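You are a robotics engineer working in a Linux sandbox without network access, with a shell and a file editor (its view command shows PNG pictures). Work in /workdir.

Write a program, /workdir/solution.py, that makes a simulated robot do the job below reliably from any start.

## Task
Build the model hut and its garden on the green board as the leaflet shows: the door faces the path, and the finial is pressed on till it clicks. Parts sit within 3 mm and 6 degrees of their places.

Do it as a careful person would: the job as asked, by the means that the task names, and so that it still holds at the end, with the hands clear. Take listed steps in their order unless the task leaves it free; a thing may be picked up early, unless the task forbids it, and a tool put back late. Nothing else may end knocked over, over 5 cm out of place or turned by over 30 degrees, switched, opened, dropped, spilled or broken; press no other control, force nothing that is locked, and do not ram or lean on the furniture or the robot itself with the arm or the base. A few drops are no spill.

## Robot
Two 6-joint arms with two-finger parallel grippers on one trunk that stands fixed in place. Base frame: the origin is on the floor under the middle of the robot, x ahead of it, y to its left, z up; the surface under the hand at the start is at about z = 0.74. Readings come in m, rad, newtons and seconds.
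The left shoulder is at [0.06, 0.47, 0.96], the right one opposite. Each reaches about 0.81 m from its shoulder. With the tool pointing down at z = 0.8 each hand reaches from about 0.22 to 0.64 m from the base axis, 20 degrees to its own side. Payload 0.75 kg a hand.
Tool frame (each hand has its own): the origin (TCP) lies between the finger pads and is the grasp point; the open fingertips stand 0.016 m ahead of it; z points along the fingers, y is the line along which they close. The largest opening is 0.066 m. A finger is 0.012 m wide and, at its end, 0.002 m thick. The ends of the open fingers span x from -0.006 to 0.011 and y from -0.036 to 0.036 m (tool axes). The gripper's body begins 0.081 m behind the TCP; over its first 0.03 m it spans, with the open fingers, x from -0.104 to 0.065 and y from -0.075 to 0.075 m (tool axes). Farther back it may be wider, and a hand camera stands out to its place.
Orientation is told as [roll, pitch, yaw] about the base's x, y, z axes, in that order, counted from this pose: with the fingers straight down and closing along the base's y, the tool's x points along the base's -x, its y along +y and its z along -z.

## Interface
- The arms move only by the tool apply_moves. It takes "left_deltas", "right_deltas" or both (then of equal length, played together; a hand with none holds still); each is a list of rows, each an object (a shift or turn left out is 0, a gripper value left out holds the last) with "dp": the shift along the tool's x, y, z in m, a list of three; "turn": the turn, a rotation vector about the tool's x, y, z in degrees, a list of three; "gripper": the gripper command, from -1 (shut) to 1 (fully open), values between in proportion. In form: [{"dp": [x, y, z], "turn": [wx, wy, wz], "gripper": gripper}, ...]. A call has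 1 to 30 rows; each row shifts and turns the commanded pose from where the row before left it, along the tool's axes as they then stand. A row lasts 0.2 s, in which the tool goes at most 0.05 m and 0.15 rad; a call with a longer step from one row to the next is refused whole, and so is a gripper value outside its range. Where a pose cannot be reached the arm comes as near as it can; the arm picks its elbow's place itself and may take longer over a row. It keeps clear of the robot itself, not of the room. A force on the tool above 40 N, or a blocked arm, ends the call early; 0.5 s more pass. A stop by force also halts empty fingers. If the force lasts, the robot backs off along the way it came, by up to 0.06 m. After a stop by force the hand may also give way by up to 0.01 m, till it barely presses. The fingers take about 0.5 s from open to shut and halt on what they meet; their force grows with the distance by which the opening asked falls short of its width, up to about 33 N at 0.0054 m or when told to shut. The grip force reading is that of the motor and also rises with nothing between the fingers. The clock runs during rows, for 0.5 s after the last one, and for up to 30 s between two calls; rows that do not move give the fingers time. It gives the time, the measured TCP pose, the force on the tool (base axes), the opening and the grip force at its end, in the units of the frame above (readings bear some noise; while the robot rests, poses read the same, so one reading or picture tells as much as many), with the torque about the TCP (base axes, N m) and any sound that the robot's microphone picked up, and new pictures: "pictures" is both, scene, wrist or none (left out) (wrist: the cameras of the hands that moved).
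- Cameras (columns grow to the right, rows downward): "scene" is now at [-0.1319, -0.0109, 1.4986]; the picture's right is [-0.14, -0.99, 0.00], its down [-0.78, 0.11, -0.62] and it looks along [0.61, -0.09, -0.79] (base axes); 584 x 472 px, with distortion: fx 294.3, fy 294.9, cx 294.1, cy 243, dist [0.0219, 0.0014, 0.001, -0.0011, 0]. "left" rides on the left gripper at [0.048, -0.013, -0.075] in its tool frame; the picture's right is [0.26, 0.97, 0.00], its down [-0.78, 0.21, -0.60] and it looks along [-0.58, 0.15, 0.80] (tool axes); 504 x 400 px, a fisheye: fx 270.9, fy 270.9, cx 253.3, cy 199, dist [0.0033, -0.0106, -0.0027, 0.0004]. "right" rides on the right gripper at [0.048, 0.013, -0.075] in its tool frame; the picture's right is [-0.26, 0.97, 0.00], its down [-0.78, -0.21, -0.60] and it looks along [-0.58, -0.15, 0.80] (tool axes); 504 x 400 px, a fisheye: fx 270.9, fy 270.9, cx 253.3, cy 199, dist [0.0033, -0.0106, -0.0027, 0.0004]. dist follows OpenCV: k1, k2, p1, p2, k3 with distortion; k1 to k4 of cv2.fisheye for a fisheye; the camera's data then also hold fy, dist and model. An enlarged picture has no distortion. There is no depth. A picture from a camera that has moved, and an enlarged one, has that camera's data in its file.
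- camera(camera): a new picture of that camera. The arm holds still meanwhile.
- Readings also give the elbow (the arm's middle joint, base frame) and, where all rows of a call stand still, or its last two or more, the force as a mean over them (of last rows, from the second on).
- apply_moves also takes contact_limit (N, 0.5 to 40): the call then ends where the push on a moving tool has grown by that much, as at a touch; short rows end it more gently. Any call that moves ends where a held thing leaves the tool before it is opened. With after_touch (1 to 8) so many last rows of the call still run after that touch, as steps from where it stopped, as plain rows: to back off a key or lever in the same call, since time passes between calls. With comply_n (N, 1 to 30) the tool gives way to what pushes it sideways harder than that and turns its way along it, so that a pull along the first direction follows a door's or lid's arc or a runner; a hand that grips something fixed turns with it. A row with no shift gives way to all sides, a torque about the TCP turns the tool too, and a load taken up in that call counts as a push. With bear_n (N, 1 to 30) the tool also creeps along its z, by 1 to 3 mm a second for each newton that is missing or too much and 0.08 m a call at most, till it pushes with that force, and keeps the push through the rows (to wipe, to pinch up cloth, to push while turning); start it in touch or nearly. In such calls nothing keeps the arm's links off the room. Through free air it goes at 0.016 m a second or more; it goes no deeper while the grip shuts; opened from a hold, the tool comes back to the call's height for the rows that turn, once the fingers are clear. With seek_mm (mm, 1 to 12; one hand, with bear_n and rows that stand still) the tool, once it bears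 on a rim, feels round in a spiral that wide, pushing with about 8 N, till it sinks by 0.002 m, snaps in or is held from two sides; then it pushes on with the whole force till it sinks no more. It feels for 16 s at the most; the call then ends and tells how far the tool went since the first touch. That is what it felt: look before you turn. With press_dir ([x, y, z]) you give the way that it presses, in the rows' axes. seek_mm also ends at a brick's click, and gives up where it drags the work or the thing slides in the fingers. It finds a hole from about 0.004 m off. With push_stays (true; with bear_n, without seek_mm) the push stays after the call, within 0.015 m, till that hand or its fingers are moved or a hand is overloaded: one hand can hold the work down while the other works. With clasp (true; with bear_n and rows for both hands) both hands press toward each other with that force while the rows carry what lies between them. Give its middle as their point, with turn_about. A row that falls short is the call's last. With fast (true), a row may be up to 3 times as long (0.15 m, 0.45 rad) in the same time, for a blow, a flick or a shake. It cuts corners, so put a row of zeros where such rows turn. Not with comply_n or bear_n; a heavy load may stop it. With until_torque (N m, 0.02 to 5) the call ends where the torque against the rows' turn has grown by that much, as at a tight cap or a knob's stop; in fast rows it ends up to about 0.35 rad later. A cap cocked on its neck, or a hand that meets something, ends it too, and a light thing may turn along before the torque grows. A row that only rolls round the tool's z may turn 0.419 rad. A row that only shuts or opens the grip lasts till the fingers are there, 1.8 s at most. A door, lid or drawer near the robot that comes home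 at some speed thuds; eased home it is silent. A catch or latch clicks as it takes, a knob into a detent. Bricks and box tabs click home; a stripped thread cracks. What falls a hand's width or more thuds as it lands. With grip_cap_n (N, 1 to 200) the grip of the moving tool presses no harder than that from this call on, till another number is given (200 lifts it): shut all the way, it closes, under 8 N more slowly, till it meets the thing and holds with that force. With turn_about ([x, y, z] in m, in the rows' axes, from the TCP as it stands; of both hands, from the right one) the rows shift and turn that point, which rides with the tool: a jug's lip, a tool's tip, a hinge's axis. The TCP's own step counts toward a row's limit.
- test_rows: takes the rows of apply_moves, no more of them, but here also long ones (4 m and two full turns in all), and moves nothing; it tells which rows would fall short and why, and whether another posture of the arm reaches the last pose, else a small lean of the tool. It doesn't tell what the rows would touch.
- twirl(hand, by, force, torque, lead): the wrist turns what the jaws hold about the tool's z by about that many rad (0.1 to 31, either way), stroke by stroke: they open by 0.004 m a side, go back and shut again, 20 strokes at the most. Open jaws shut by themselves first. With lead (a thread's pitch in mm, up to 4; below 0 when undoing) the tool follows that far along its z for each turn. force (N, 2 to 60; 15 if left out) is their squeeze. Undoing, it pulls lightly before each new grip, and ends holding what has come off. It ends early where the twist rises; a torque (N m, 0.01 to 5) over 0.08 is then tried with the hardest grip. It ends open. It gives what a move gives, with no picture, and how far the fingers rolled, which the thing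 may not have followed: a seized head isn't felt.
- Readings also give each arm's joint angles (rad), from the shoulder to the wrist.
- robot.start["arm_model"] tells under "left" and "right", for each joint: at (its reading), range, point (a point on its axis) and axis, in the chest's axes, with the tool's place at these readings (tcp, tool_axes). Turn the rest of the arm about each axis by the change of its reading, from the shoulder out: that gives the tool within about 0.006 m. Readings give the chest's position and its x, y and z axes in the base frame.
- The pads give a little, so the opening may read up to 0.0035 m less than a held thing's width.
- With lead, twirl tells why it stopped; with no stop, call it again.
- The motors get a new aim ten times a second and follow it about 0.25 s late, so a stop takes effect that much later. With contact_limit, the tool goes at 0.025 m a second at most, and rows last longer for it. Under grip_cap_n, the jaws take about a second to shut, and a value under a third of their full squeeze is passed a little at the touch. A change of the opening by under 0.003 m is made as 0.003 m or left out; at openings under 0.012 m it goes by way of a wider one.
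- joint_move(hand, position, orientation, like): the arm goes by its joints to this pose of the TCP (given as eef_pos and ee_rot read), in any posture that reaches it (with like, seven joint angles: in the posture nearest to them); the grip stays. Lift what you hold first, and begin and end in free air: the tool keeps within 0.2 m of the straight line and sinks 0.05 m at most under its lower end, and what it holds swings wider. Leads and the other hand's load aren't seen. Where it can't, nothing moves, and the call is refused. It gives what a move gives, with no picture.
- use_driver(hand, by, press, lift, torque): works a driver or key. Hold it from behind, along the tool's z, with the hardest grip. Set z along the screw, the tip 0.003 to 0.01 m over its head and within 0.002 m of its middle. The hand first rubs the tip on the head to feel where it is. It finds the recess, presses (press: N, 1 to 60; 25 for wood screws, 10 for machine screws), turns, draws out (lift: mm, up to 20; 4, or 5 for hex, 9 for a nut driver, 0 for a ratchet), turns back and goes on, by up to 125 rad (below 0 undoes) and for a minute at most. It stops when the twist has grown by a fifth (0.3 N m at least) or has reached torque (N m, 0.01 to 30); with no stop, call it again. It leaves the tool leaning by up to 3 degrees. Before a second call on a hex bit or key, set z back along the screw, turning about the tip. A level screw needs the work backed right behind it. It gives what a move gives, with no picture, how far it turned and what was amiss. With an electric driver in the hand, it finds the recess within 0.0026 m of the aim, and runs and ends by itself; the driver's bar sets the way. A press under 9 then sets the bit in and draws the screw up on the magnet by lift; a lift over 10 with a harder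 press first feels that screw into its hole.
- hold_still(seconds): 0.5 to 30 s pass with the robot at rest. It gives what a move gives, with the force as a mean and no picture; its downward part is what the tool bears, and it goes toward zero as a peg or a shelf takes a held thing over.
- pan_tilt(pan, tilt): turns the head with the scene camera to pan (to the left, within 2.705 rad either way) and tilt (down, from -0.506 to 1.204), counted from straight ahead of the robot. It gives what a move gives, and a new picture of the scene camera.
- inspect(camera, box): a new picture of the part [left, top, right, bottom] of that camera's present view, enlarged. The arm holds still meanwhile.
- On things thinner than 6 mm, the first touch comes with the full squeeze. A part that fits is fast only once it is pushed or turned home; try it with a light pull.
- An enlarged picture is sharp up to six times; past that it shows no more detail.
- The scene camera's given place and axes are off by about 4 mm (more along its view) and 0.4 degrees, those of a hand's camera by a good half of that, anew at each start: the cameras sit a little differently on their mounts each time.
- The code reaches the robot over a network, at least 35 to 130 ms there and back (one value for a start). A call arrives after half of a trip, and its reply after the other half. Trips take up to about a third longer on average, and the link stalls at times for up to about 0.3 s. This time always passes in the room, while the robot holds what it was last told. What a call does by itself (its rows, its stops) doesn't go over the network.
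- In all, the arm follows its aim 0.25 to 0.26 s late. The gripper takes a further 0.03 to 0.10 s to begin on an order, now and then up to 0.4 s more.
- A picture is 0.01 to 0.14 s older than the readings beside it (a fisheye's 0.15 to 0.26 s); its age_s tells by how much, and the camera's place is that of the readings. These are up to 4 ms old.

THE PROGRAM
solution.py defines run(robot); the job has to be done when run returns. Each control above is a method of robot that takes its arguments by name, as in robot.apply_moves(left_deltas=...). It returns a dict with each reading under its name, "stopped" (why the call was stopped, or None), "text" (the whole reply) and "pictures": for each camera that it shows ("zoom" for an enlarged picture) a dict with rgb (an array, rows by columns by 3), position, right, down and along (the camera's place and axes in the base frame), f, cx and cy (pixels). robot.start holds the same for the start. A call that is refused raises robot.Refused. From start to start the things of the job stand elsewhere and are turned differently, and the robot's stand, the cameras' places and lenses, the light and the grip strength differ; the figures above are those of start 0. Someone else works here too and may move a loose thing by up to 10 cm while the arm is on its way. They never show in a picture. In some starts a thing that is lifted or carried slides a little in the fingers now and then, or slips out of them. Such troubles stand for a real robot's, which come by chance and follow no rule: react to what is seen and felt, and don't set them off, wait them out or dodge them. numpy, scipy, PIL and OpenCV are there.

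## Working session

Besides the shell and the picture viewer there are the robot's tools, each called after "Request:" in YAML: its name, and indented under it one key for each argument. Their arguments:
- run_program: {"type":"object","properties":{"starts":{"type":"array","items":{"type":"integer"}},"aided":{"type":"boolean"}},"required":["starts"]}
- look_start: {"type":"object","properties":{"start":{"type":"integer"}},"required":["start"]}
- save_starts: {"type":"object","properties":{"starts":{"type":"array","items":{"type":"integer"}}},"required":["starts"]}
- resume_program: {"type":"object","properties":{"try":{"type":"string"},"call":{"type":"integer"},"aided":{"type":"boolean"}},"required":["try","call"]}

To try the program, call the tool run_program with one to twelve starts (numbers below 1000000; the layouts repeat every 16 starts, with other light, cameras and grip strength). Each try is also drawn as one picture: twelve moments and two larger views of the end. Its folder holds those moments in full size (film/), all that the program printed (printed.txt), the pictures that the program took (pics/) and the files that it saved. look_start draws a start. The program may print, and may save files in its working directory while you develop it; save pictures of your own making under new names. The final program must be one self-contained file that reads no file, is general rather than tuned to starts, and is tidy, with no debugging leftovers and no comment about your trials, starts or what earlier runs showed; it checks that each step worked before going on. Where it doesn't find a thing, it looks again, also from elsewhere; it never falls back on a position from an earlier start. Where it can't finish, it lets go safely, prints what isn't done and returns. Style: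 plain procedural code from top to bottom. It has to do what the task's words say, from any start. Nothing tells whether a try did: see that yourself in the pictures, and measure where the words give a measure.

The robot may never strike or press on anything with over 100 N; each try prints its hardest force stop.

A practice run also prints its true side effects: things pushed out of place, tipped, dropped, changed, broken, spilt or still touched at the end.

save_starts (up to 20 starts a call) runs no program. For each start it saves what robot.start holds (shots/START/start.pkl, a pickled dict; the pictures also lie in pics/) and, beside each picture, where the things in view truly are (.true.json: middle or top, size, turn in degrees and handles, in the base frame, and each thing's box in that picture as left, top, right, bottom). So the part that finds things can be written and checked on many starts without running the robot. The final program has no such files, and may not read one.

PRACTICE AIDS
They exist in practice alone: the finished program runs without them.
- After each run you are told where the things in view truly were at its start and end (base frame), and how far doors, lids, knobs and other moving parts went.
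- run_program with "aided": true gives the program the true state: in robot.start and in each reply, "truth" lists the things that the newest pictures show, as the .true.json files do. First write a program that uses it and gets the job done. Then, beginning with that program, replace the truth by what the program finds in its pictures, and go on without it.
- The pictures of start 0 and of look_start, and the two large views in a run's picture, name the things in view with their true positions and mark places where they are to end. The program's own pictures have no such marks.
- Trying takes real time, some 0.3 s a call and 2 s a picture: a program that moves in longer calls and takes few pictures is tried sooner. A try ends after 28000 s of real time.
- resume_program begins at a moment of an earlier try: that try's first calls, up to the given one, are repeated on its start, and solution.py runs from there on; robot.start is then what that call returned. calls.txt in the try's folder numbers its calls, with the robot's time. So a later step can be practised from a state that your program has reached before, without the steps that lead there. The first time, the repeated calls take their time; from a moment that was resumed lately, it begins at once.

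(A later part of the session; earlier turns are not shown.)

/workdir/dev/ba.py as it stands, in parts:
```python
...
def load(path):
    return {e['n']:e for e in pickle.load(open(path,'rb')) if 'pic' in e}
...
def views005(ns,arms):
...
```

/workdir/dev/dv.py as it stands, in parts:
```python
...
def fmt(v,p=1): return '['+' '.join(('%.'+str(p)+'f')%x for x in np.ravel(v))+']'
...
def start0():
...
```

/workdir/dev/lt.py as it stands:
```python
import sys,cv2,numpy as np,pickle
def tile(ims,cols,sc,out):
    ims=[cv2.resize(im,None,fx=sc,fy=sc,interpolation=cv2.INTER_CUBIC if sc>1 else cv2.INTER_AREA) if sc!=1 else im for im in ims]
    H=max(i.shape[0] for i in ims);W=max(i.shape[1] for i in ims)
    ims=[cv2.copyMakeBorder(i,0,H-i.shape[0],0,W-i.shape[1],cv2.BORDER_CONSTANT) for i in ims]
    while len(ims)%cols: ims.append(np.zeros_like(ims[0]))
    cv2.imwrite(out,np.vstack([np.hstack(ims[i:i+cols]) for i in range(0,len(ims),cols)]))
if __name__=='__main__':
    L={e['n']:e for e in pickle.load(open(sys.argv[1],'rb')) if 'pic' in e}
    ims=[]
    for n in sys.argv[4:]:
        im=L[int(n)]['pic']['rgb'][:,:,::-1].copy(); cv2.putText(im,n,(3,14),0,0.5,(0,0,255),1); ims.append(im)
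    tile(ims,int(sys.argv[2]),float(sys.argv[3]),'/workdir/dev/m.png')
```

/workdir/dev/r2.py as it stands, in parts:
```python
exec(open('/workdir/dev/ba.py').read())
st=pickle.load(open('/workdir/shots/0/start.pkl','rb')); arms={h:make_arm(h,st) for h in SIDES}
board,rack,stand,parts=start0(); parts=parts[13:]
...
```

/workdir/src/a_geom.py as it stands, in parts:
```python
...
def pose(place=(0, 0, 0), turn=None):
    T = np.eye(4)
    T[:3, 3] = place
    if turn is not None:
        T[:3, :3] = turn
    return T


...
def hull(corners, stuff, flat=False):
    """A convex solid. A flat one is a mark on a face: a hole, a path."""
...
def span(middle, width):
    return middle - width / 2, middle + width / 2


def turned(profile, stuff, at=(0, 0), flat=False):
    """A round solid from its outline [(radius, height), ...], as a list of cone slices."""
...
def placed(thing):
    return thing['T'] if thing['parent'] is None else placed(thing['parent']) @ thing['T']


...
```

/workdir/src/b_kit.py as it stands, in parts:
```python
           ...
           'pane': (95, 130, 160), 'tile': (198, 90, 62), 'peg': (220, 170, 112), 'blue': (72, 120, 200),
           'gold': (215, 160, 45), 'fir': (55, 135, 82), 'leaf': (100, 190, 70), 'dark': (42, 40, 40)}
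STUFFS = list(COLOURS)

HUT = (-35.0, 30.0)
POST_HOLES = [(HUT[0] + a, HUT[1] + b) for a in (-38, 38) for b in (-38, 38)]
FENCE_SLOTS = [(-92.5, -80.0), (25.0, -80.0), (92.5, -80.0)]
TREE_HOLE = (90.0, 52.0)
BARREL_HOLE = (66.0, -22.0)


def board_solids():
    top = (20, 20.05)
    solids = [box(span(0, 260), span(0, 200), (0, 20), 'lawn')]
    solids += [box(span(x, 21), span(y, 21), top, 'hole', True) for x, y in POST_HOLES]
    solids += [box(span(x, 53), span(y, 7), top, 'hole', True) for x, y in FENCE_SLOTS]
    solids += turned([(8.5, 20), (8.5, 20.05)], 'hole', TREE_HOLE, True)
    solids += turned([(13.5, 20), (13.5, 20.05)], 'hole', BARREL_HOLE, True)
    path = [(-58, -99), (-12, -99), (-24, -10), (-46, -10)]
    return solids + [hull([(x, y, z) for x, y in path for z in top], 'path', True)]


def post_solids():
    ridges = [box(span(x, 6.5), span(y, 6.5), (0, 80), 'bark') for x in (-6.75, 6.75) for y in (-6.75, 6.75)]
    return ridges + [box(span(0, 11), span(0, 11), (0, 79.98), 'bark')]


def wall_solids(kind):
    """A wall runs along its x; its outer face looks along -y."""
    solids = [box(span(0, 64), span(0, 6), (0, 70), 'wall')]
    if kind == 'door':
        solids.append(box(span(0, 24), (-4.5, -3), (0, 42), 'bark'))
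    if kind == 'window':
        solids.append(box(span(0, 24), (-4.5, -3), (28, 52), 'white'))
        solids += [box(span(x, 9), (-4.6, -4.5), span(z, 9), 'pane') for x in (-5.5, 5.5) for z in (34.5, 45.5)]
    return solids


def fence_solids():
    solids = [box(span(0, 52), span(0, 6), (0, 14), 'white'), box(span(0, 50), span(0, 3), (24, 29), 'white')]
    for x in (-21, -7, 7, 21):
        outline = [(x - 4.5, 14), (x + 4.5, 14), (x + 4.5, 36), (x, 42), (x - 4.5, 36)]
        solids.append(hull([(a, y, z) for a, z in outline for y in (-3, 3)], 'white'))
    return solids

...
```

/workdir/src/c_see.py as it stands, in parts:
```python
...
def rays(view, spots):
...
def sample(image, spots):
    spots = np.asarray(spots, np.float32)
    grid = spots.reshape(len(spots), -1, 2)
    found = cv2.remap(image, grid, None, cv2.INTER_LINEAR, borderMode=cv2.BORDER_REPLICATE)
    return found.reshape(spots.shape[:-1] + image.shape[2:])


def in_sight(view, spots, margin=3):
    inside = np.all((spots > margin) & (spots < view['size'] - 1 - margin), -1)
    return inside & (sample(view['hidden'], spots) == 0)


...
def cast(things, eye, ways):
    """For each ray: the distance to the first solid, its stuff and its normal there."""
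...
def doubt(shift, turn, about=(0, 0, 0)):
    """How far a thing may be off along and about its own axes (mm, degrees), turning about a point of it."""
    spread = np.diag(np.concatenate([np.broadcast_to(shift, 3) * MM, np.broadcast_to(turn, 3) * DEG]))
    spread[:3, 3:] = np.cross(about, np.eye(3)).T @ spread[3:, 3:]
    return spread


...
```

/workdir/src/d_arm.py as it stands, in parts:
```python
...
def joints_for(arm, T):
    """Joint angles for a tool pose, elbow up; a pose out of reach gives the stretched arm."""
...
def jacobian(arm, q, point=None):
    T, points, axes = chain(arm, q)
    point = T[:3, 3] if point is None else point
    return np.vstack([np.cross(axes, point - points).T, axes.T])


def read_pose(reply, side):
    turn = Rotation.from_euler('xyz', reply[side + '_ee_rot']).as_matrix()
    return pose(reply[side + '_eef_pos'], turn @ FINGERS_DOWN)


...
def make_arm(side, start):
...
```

View /workdir/dev/m.png

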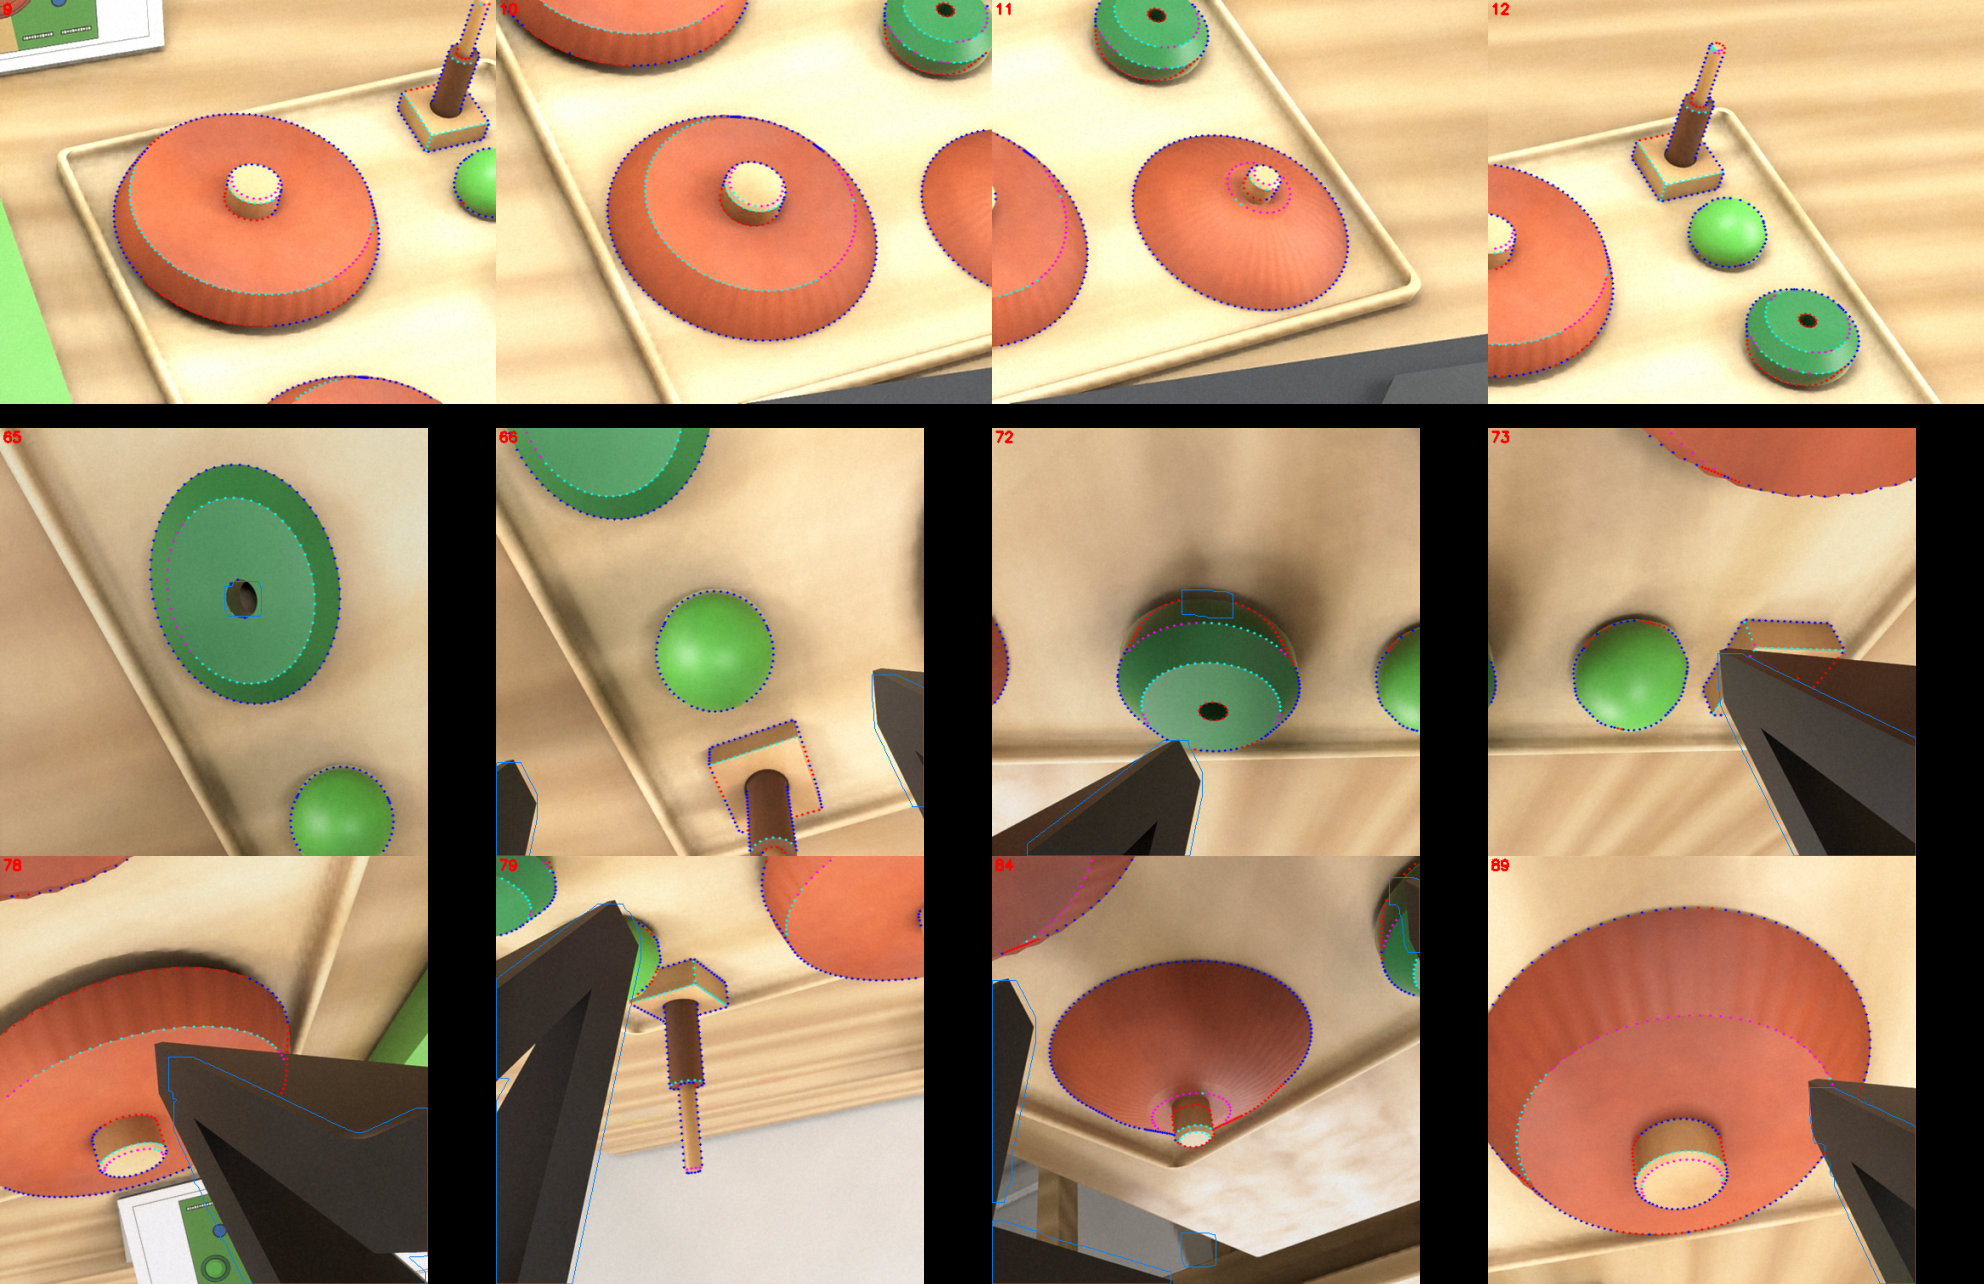

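```bash
cd /workdir; cat >> dev/dv.py <<'EOF'
def plot(series,label='',W=700,H=130):
    im=np.full((H,W,3),255,np.uint8); lo=min(np.min(s) for s in series); hi=max(np.max(s) for s in series)+1e-9
    st=[s for s in (0.1,0.2,0.5,1,2,5,10,20,50,100,1e3,1e4) if (hi-lo)/s<7][0]
    Y=lambda v:int(H-6-(v-lo)/(hi-lo)*(H-12))
    for g in np.arange(np.ceil(lo/st)*st,hi,st): cv2.line(im,(0,Y(g)),(W,Y(g)),(225,225,225)); cv2.putText(im,'%g'%round(g,1),(0,Y(g)+3),0,0.35,(0,0,0))
    for s,c in zip(series,[(255,0,0),(0,0,255),(0,160,0),(200,0,200)]):
        P=np.array([(int(30+i*(W-35)/max(1,len(s)-1)),Y(v)) for i,v in enumerate(s)]); cv2.polylines(im,[P],False,c,1,cv2.LINE_AA)
        for p in P: cv2.circle(im,tuple(p),2,c,-1)
    cv2.putText(im,label,(40,12),0,0.45,(0,0,0)); cv2.line(im,(0,H-1),(W,H-1),(0,0,0)); return im
EOF
cat > dev/t7.py <<'EOF'
exec(open('/workdir/dev/dv.py').read())
L=pickle.load(open(sys.argv[1],'rb'))
arm={'shoulder':np.array([0.06,0.47,0.96])}
cols=[]
for k,E in enumerate([L[:len(L)//2],L[len(L)//2:]]):
    C=np.array([np.r_[c[0],joints_for(arm,pose(*c))] for t,c,r in E]); Q=np.array([np.r_[r['left_eef_pos'],joints_for(arm,read_pose(r,'left'))] for t,c,r in E])
    J=np.array([r['left_joint angles'] for t,c,r in E]); J=np.c_[-J[:,0],J[:,1],J[:,3]-np.pi/2,-J[:,4],J[:,5],-J[:,6]]
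    cols.append(np.vstack([plot([(C-C[0])[:,j]*1e3,(Q-C[0])[:,j]*1e3]+([(J[:,j-3]-C[0,j])*1e3] if j>2 else []),'x y z q0 q1 q2 q3 q4 q5'.split()[j]) for j in range(9)]))
cv2.imwrite('/workdir/dev/m.png',np.hstack(cols))
EOF
python3 dev/t7.py runs/007_start7/log.pkl
```

```text
(no output)
```

View /workdir/dev/m.png

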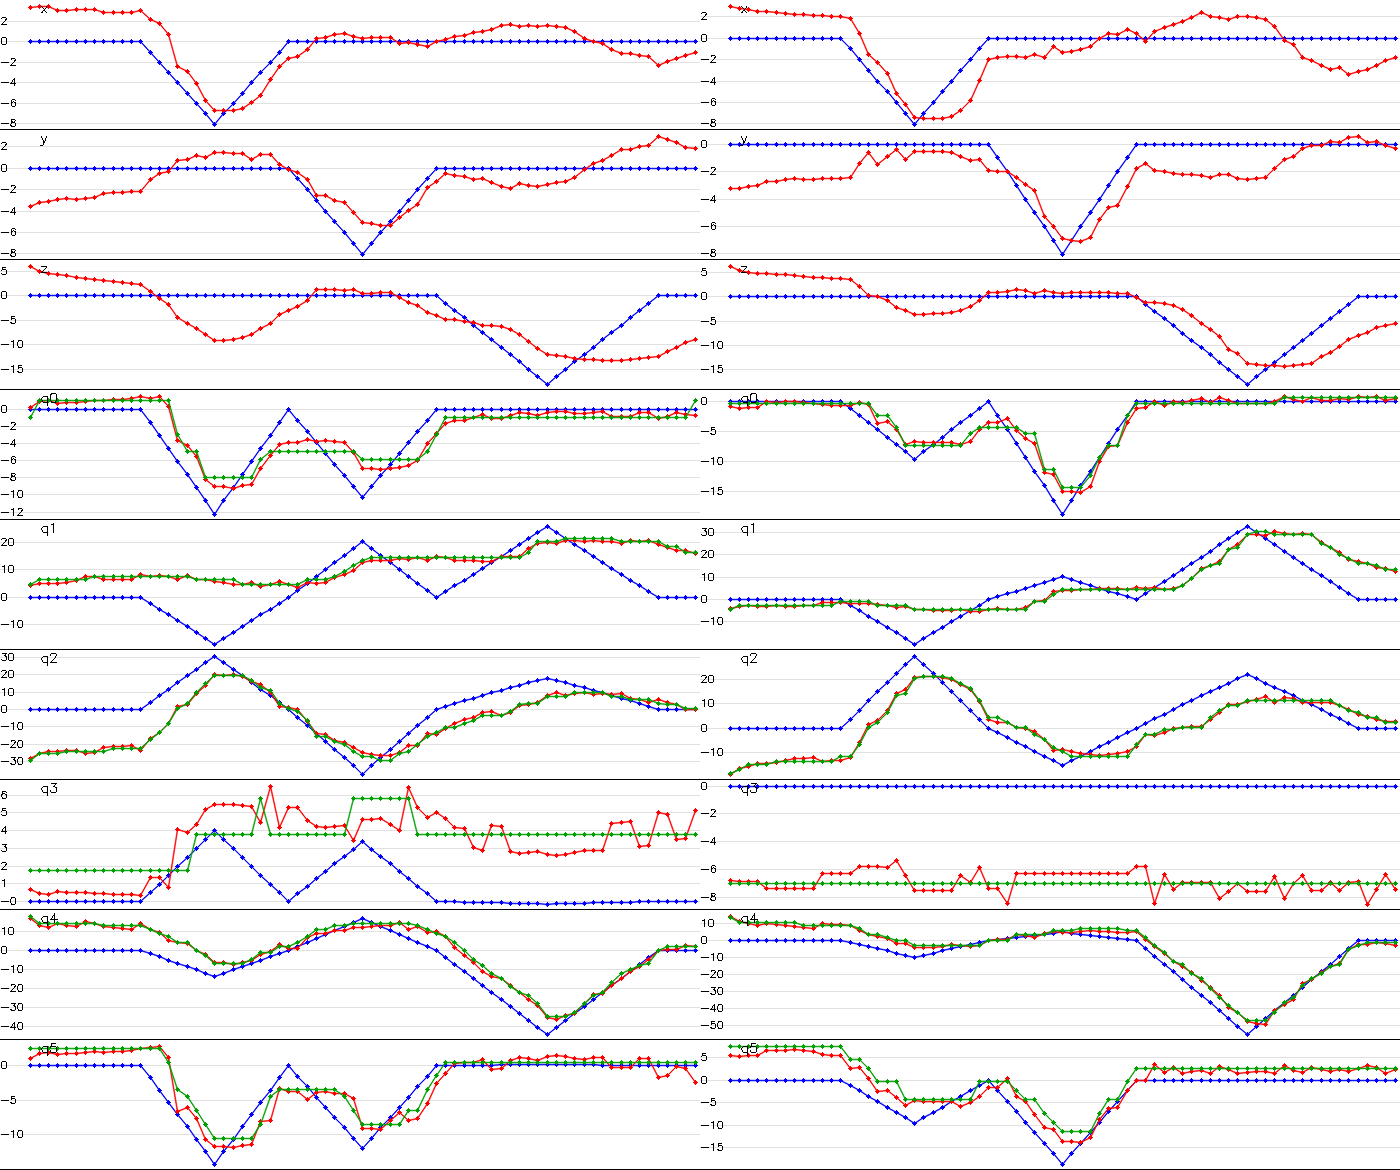

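```bash
cd /workdir; cp -r src src_old; python3 - <<'EOF'
s=open('src/b_kit.py').read()
i=s.index('HUT = ')
s=s[:i]+'''HUT = (-35.0, 30.0)
POST_HOLES = [(HUT[0] + a, HUT[1] + b) for a in (-38, 38) for b in (-38, 38)]
FENCE_SLOTS = [(-92.0, -80.0), (25.0, -80.0), (92.0, -80.0)]
TREE_HOLE = (90.0, 52.0)
BARREL_HOLE = (66.0, -22.0)
LAWN = 20.0


def board_solids():
    top = (LAWN, LAWN + 0.05)
    solids = [box(span(0, 260), span(0, 200), (1.5, LAWN), 'lawn')]
    solids += [box(span(x, 20.8), span(y, 20.8), top, 'hole', True) for x, y in POST_HOLES]
    solids += [box(span(x, 53), span(y, 6.8), top, 'hole', True) for x, y in FENCE_SLOTS]
    solids += turned([(8.4, z) for z in top], 'hole', TREE_HOLE, True)
    solids += turned([(13.4, z) for z in top], 'hole', BARREL_HOLE, True)
    path = [(-58, -99), (-11.4, -99), (-23.6, -10.7), (-45.8, -10.7)]
    return solids + [hull([(x, y, z) for x, y in path for z in top], 'path', True)]


def post_solids():
    ridges = [box(span(x, 5.95), span(y, 5.95), (0.2, 79.9), 'bark') for x in (-6.8, 6.8) for y in (-6.8, 6.8)]
    return ridges + [box(span(0, 9.7), span(0, 9.7), (0.22, 79.88), 'bark')]


def wall_solids(kind):
    """A wall runs along its x; its outer face looks along -y."""
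    solids = [box(span(0, 63.4), span(0, 5.7), (0.3, 69.6), 'wall')]
    if kind == 'door':
        solids.append(box(span(0, 25.6), (-4.6, -2.5), (0.5, 43.7), 'bark'))
    if kind == 'window':
        solids.append(box(span(0, 25.5), (-4.5, -2.5), (28.2, 53.5), 'white'))
        solids += [box(span(x, 9.7), (-4.6, -4.5), span(z, 9.7), 'pane') for x in (-5.8, 5.8) for z in (35, 46.6)]
    return solids


def fence_solids():
    solids = [box(span(0, 51.4), span(0, 5.6), (0.2, 15.6), 'white'), box(span(0, 46), span(0, 3.9), (28.2, 32.8), 'white')]
    for x in (-21.3, -7.1, 7.1, 21.3):
        outline = [(x - 4.4, 15), (x + 4.4, 15), (x + 4.4, 39), (x, 43.7), (x - 4.4, 39)]
        solids.append(hull([(a, y, z) for a, z in outline for y in (-2.8, 2.8)], 'white'))
    return solids


SHAPES = {
    'post': post_solids(),
    'door wall': wall_solids('door'),
    'window wall': wall_solids('window'),
    'plain wall': wall_solids('plain'),
    'fence': fence_solids(),
    'barrel': turned([(12, 0), (13, 1), (13, 40.6), (11.8, 41.8)], 'blue'),
    'finial': turned([(12, 0), (12, 11), (11, 15), (7, 20), (3, 25), (0.7, 30)], 'gold'),
    'large roof': turned([(70.3, 8.5), (63.7, 27.5)], 'tile') + turned([(14, 27.5), (14, 40.2), (12.3, 41.8)], 'peg'),
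    'medium roof': turned([(64.2, 0), (49.3, 19.7)], 'tile') + turned([(14, 19.7), (14, 32.2), (12.3, 33.8)], 'peg'),
    'small roof': (turned([(50.2, 0), (37.4, 12), (23, 20.5), (7, 26)], 'tile')
                   + turned([(7, 26), (7, 36.2), (5.4, 37.8)], 'peg')),
    'trunk': turned([(7, 0), (8, 1), (8, 54.8)], 'bark') + turned([(4, 54.8), (4, 93.7), (3, 94.7)], 'peg'),
    'wide crown': (turned([(24, 0), (28, 8), (28, 15.5), (21, 23.7)], 'fir')
                   + turned([(4.4, 23.7), (4.4, 23.75)], 'shade', flat=True)),
    'small crown': turned([(15.7, 0), (19.4, 5), (20, 12), (16.5, 20), (10.3, 26), (2, 29)], 'leaf'),
}

# The rack tray: x runs along the rows, y from the barrel's end to the posts.
RACK = ([('post', x, 125) for x in (-90, -30, 30, 90)]
        + [('window wall', -55, 60), ('plain wall', 55, 60), ('window wall', -55, -5), ('door wall', 55, -5)]
        + [('fence', x, -70) for x in (-83, 0, 83)] + [('barrel', -55, -125), ('finial', 50, -125)])
TRAY_FLOOR = 4.0


def rack_solids():
    height = (TRAY_FLOOR, 15.8)
    solids = [box(span(0, 215.8), span(125, 35.8), height, 'holder')]
    solids += [box(span(x, 22), span(125, 22), (15.8, 15.85), 'bark', True) for kind, x, _ in RACK if kind == 'post']
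    for kind, x, y in RACK:
        if 'wall' in kind or kind == 'fence':
            half = 26 if kind == 'fence' else 32
            for side in (-1, 1):
                solids.append(box(span(x + side * (half + 2.35), 3), span(y, 7.5), height, 'holder'))
                solids += [box(span(x + side * (half - 1.45), 10.6), span(y + face * 5.6, 3.7), height, 'holder')
                           for face in (-1, 1)]
    return solids


def stand_solids():
    return [box(span(0, 35.6), span(0, 35.6), (0, 13.7), 'holder')] + turned([(9, 13.7), (9, 13.75)], 'bark', flat=True)
'''
s=s.replace("'dark': (42, 40, 40)}","'dark': (42, 40, 40),\n           'shade': (20, 45, 28)}")
open('src/b_kit.py','w').write(s)
EOF
cat > dev/t8.py <<'EOF'
exec(open('/workdir/dev/ba.py').read())
st=pickle.load(open('/workdir/shots/0/start.pkl','rb')); arms={h:make_arm(h,st) for h in SIDES}
board,rack,stand,parts=start0(); things=parts+[board,rack,stand]
views,cams=views005([3,4,5,6,7,8,9,10,11,12,13,15,19,20,27,28,34,35,41,42,48,49,56,57,64,71,77,83,88],arms)
data={}
for c in cams.values():
    vs=[v for v in views if v['camera']['parent'] is c]
    fit(vs[:2],things,[(c,doubt(3,0.3 if c['name']=='head' else 0.7))])
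    for v in vs:
        g=np.stack(np.meshgrid(np.arange(40,v['size'][0]-40,4),np.arange(30,v['size'][1]-30,4)),-1).reshape(-1,2).astype(float)
        g=g[in_sight(v,g)]
        far,stuff,nor=cast(things,placed(v['camera'])[:3,3],rays(v,g)); lg=sample(v['log'],g)
        tb=np.median(lg[stuff==0],0)
        for k in range(1,len(STUFFS)):
            for nm,m in(('top',nor[:,2]>0.8),('side',nor[:,2]<0.45)):
                m=m&(stuff==k)
                if m.sum()>15: data.setdefault((STUFFS[k],nm),[]).append((np.median(lg[m],0)-tb)@TONE.T)
        data.setdefault(('table','abs'),[]).append(tb@TONE.T)
for k,v in sorted(data.items()):
    v=np.array(v); m=np.median(v,0)
    print(k,len(v),fmt(m,2),'sd',fmt(v.std(0),2),'model',fmt(TONES[STUFFS.index(k[0])]-TONES[0],2),'rgb',fmt(np.exp(np.linalg.solve(TONE,m+TONES[0]))-10,0))
EOF
python3 dev/t8.py
```

```text
('bark', 'side') 20 [-1.66 0.42 0.59] sd [0.08 0.05 0.07] model [-1.43 0.54 0.38] rgb [97 61 36]
('bark', 'top') 14 [-0.69 0.28 0.23] sd [0.70 0.10 0.25] model [-1.43 0.54 0.38] rgb [160 112 80]
('blue', 'side') 6 [-1.13 -0.64 -1.41] sd [0.12 0.06 0.06] model [-0.59 -1.11 -2.17] rgb [68 84 110]
('blue', 'top') 4 [-0.50 -0.97 -1.87] sd [0.07 0.08 0.09] model [-0.59 -1.11 -2.17] rgb [84 128 190]
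('fir', 'side') 6 [-1.75 -0.40 0.28] sd [0.22 0.08 0.10] model [-1.13 -1.72 -0.61] rgb [66 71 38]
('fir', 'top') 6 [-0.87 -1.26 -0.29] sd [0.16 0.18 0.10] model [-1.13 -1.72 -0.61] rgb [81 146 86]
('gold', 'side') 6 [-0.94 0.22 1.16] sd [0.21 0.06 0.29] model [-0.62 0.20 1.86] rgb [158 115 48]
('holder', 'side') 24 [-1.10 0.26 0.54] sd [0.16 0.06 0.09] model [-0.37 0.21 0.24] rgb [130 92 54]
('holder', 'top') 21 [-0.33 0.13 0.21] sd [0.11 0.03 0.07] model [-0.37 0.21 0.24] rgb [190 146 102]
('hole', 'top') 5 [-1.27 -1.00 0.13] sd [0.39 0.11 0.22] model [-1.63 -1.18 -0.08] rgb [73 113 57]
('lawn', 'side') 8 [-1.53 -0.58 0.58] sd [0.18 0.08 0.06] model [-0.38 -1.04 0.03] rgb [77 92 40]
('lawn', 'top') 10 [-0.22 -0.87 0.06] sd [0.13 0.06 0.10] model [-0.38 -1.04 0.03] rgb [147 206 115]
('leaf', 'side') 5 [-0.93 -1.01 0.51] sd [0.12 0.12 0.14] model [-0.73 -1.36 0.54] rgb [98 151 62]
('leaf', 'top') 4 [-0.34 -1.08 0.28] sd [0.11 0.09 0.07] model [-0.73 -1.36 0.54] rgb [133 212 99]
('pane', 'side') 9 [-0.95 -0.67 -1.32] sd [0.07 0.15 0.19] model [-0.52 -0.81 -1.41] rgb [76 97 118]
('path', 'top') 3 [0.44 -0.16 -0.07] sd [0.10 0.07 0.02] model [0.30 -0.13 -0.05] rgb [264 243 181]
('peg', 'side') 8 [-0.98 0.52 0.69] sd [0.33 0.16 0.13] model [-0.12 0.13 0.32] rgb [156 94 56]
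('peg', 'top') 7 [0.07 -0.02 0.11] sd [0.15 0.12 0.18] model [-0.12 0.13 0.32] rgb [228 193 136]
('shade', 'top') 1 [-2.99 -1.67 -0.38] sd [0.00 0.00 0.00] model [-2.65 -1.37 -0.59] rgb [13 41 19]
('table', 'abs') 29 [9.17 0.25 0.70] sd [0.16 0.05 0.08] model [0.00 0.00 0.00] rgb [54056 39574 23018]
('tile', 'side') 6 [-1.04 0.89 0.85] sd [0.24 0.11 0.11] model [-0.82 1.00 0.69] rgb [172 83 50]
('tile', 'top') 9 [-0.59 0.77 0.59] sd [0.13 0.08 0.10] model [-0.82 1.00 0.69] rgb [209 110 75]
('wall', 'side') 19 [-0.79 0.16 1.44] sd [0.13 0.04 0.19] model [-0.49 0.01 1.59] rgb [179 136 47]
('wall', 'top') 16 [0.15 -0.17 0.52] sd [0.31 0.12 0.35] model [-0.49 0.01 1.59] rgb [244 226 123]
('white', 'side') 15 [-0.38 -0.09 -0.26] sd [0.16 0.05 0.11] model [0.22 -0.26 -0.60] rgb [159 140 117]
('white', 'top') 12 [-0.31 -0.17 -0.40] sd [0.38 0.05 0.11] model [0.22 -0.26 -0.60] rgb [158 146 128]
```

```bash
cd /workdir; cat > dev/t9.py <<'EOF'
exec(open('/workdir/dev/dv.py').read())
for s in (0,7,14):
  L=pickle.load(open(f'/workdir/runs/006_start{s}/log.pkl','rb'))
  for h in SIDES:
    arm={'shoulder':np.array([0.06,0.47*(1 if h=='left' else -1),0.96])}
    E=[e for e in L if e.get('h')==h]
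    Q=np.array([joints_for(arm,read_pose(e['r'],h)) for e in E]); lag=(np.array([e['c'] for e in E])-Q)*1e3
    tau=np.array([-jacobian(arm,q).T@np.r_[e['r'][h+'_force'],e['r'][h+'_moment']] for q,e in zip(Q,E)])
    out=[]
    for j in range(6):
        A=np.c_[tau[:,j],np.ones(len(E))]; x=np.linalg.lstsq(A,lag[:,j],rcond=None)[0]
        out.append('%.1f*t%+.0f r%.1f [%.0f %.0f] t[%.2f %.2f]'%(x[0],x[1],np.std(A@x-lag[:,j]),*np.percentile(lag[:,j],[5,95]),*np.percentile(tau[:,j],[5,95])))
    print(s,h[0],' | '.join(out))
EOF
python3 dev/t9.py
```

```text
0 l 0.3*t-0 r2.5 [-2 3] t[-0.80 0.95] | 2.6*t-11 r9.9 [-32 4] t[-3.74 2.74] | 0.7*t+9 r13.4 [-5 30] t[-3.90 4.55] | 0.1*t+3 r3.9 [-4 8] t[-0.24 0.37] | 1.1*t-7 r7.5 [-21 4] t[-2.84 3.60] | 8.9*t-2 r4.4 [-10 5] t[-0.06 0.06]
0 r 0.6*t+3 r2.4 [-0 4] t[-1.05 0.69] | 3.8*t-9 r8.0 [-29 6] t[-3.12 2.41] | 1.1*t+7 r6.4 [-5 17] t[-3.21 3.83] | 5.2*t-2 r3.8 [-7 5] t[-0.35 0.36] | 0.6*t-3 r5.1 [-12 4] t[-2.05 2.67] | 6.0*t+2 r4.1 [-5 8] t[-0.06 0.07]
7 l 0.3*t+1 r2.7 [-2 5] t[-0.94 0.83] | 2.8*t-10 r9.3 [-31 6] t[-3.58 2.70] | 1.1*t+7 r11.8 [-9 26] t[-3.70 4.02] | 1.8*t-2 r3.8 [-7 6] t[-0.25 0.29] | 0.6*t-5 r7.4 [-16 8] t[-2.28 3.44] | 6.0*t+1 r4.6 [-7 9] t[-0.07 0.08]
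7 r 0.1*t+2 r2.7 [-1 4] t[-0.74 1.01] | 1.3*t-14 r10.2 [-30 4] t[-3.65 2.71] | -0.1*t+10 r12.3 [-6 32] t[-4.07 5.30] | 4.6*t-5 r4.1 [-11 1] t[-0.24 0.25] | 0.9*t-8 r7.7 [-20 6] t[-3.66 5.68] | 3.1*t+2 r4.0 [-6 8] t[-0.08 0.07]
14 l 0.7*t-1 r2.0 [-5 1] t[-0.66 0.99] | 4.2*t-9 r9.6 [-32 6] t[-3.02 2.22] | 1.0*t+4 r9.7 [-11 15] t[-3.56 3.79] | 1.1*t-11 r3.7 [-16 -5] t[-0.24 0.34] | 0.6*t-2 r6.4 [-10 10] t[-2.97 2.88] | 8.9*t+1 r3.7 [-4 9] t[-0.06 0.05]
14 r 0.8*t+2 r3.2 [-2 4] t[-0.57 0.56] | 1.8*t-8 r8.7 [-23 7] t[-3.79 2.72] | 0.6*t+5 r13.1 [-19 25] t[-4.47 4.72] | 3.7*t+2 r3.9 [-3 7] t[-0.20 0.29] | 0.7*t-4 r8.4 [-17 14] t[-3.09 3.99] | 18.2*t-1 r4.4 [-6 6] t[-0.05 0.07]
```

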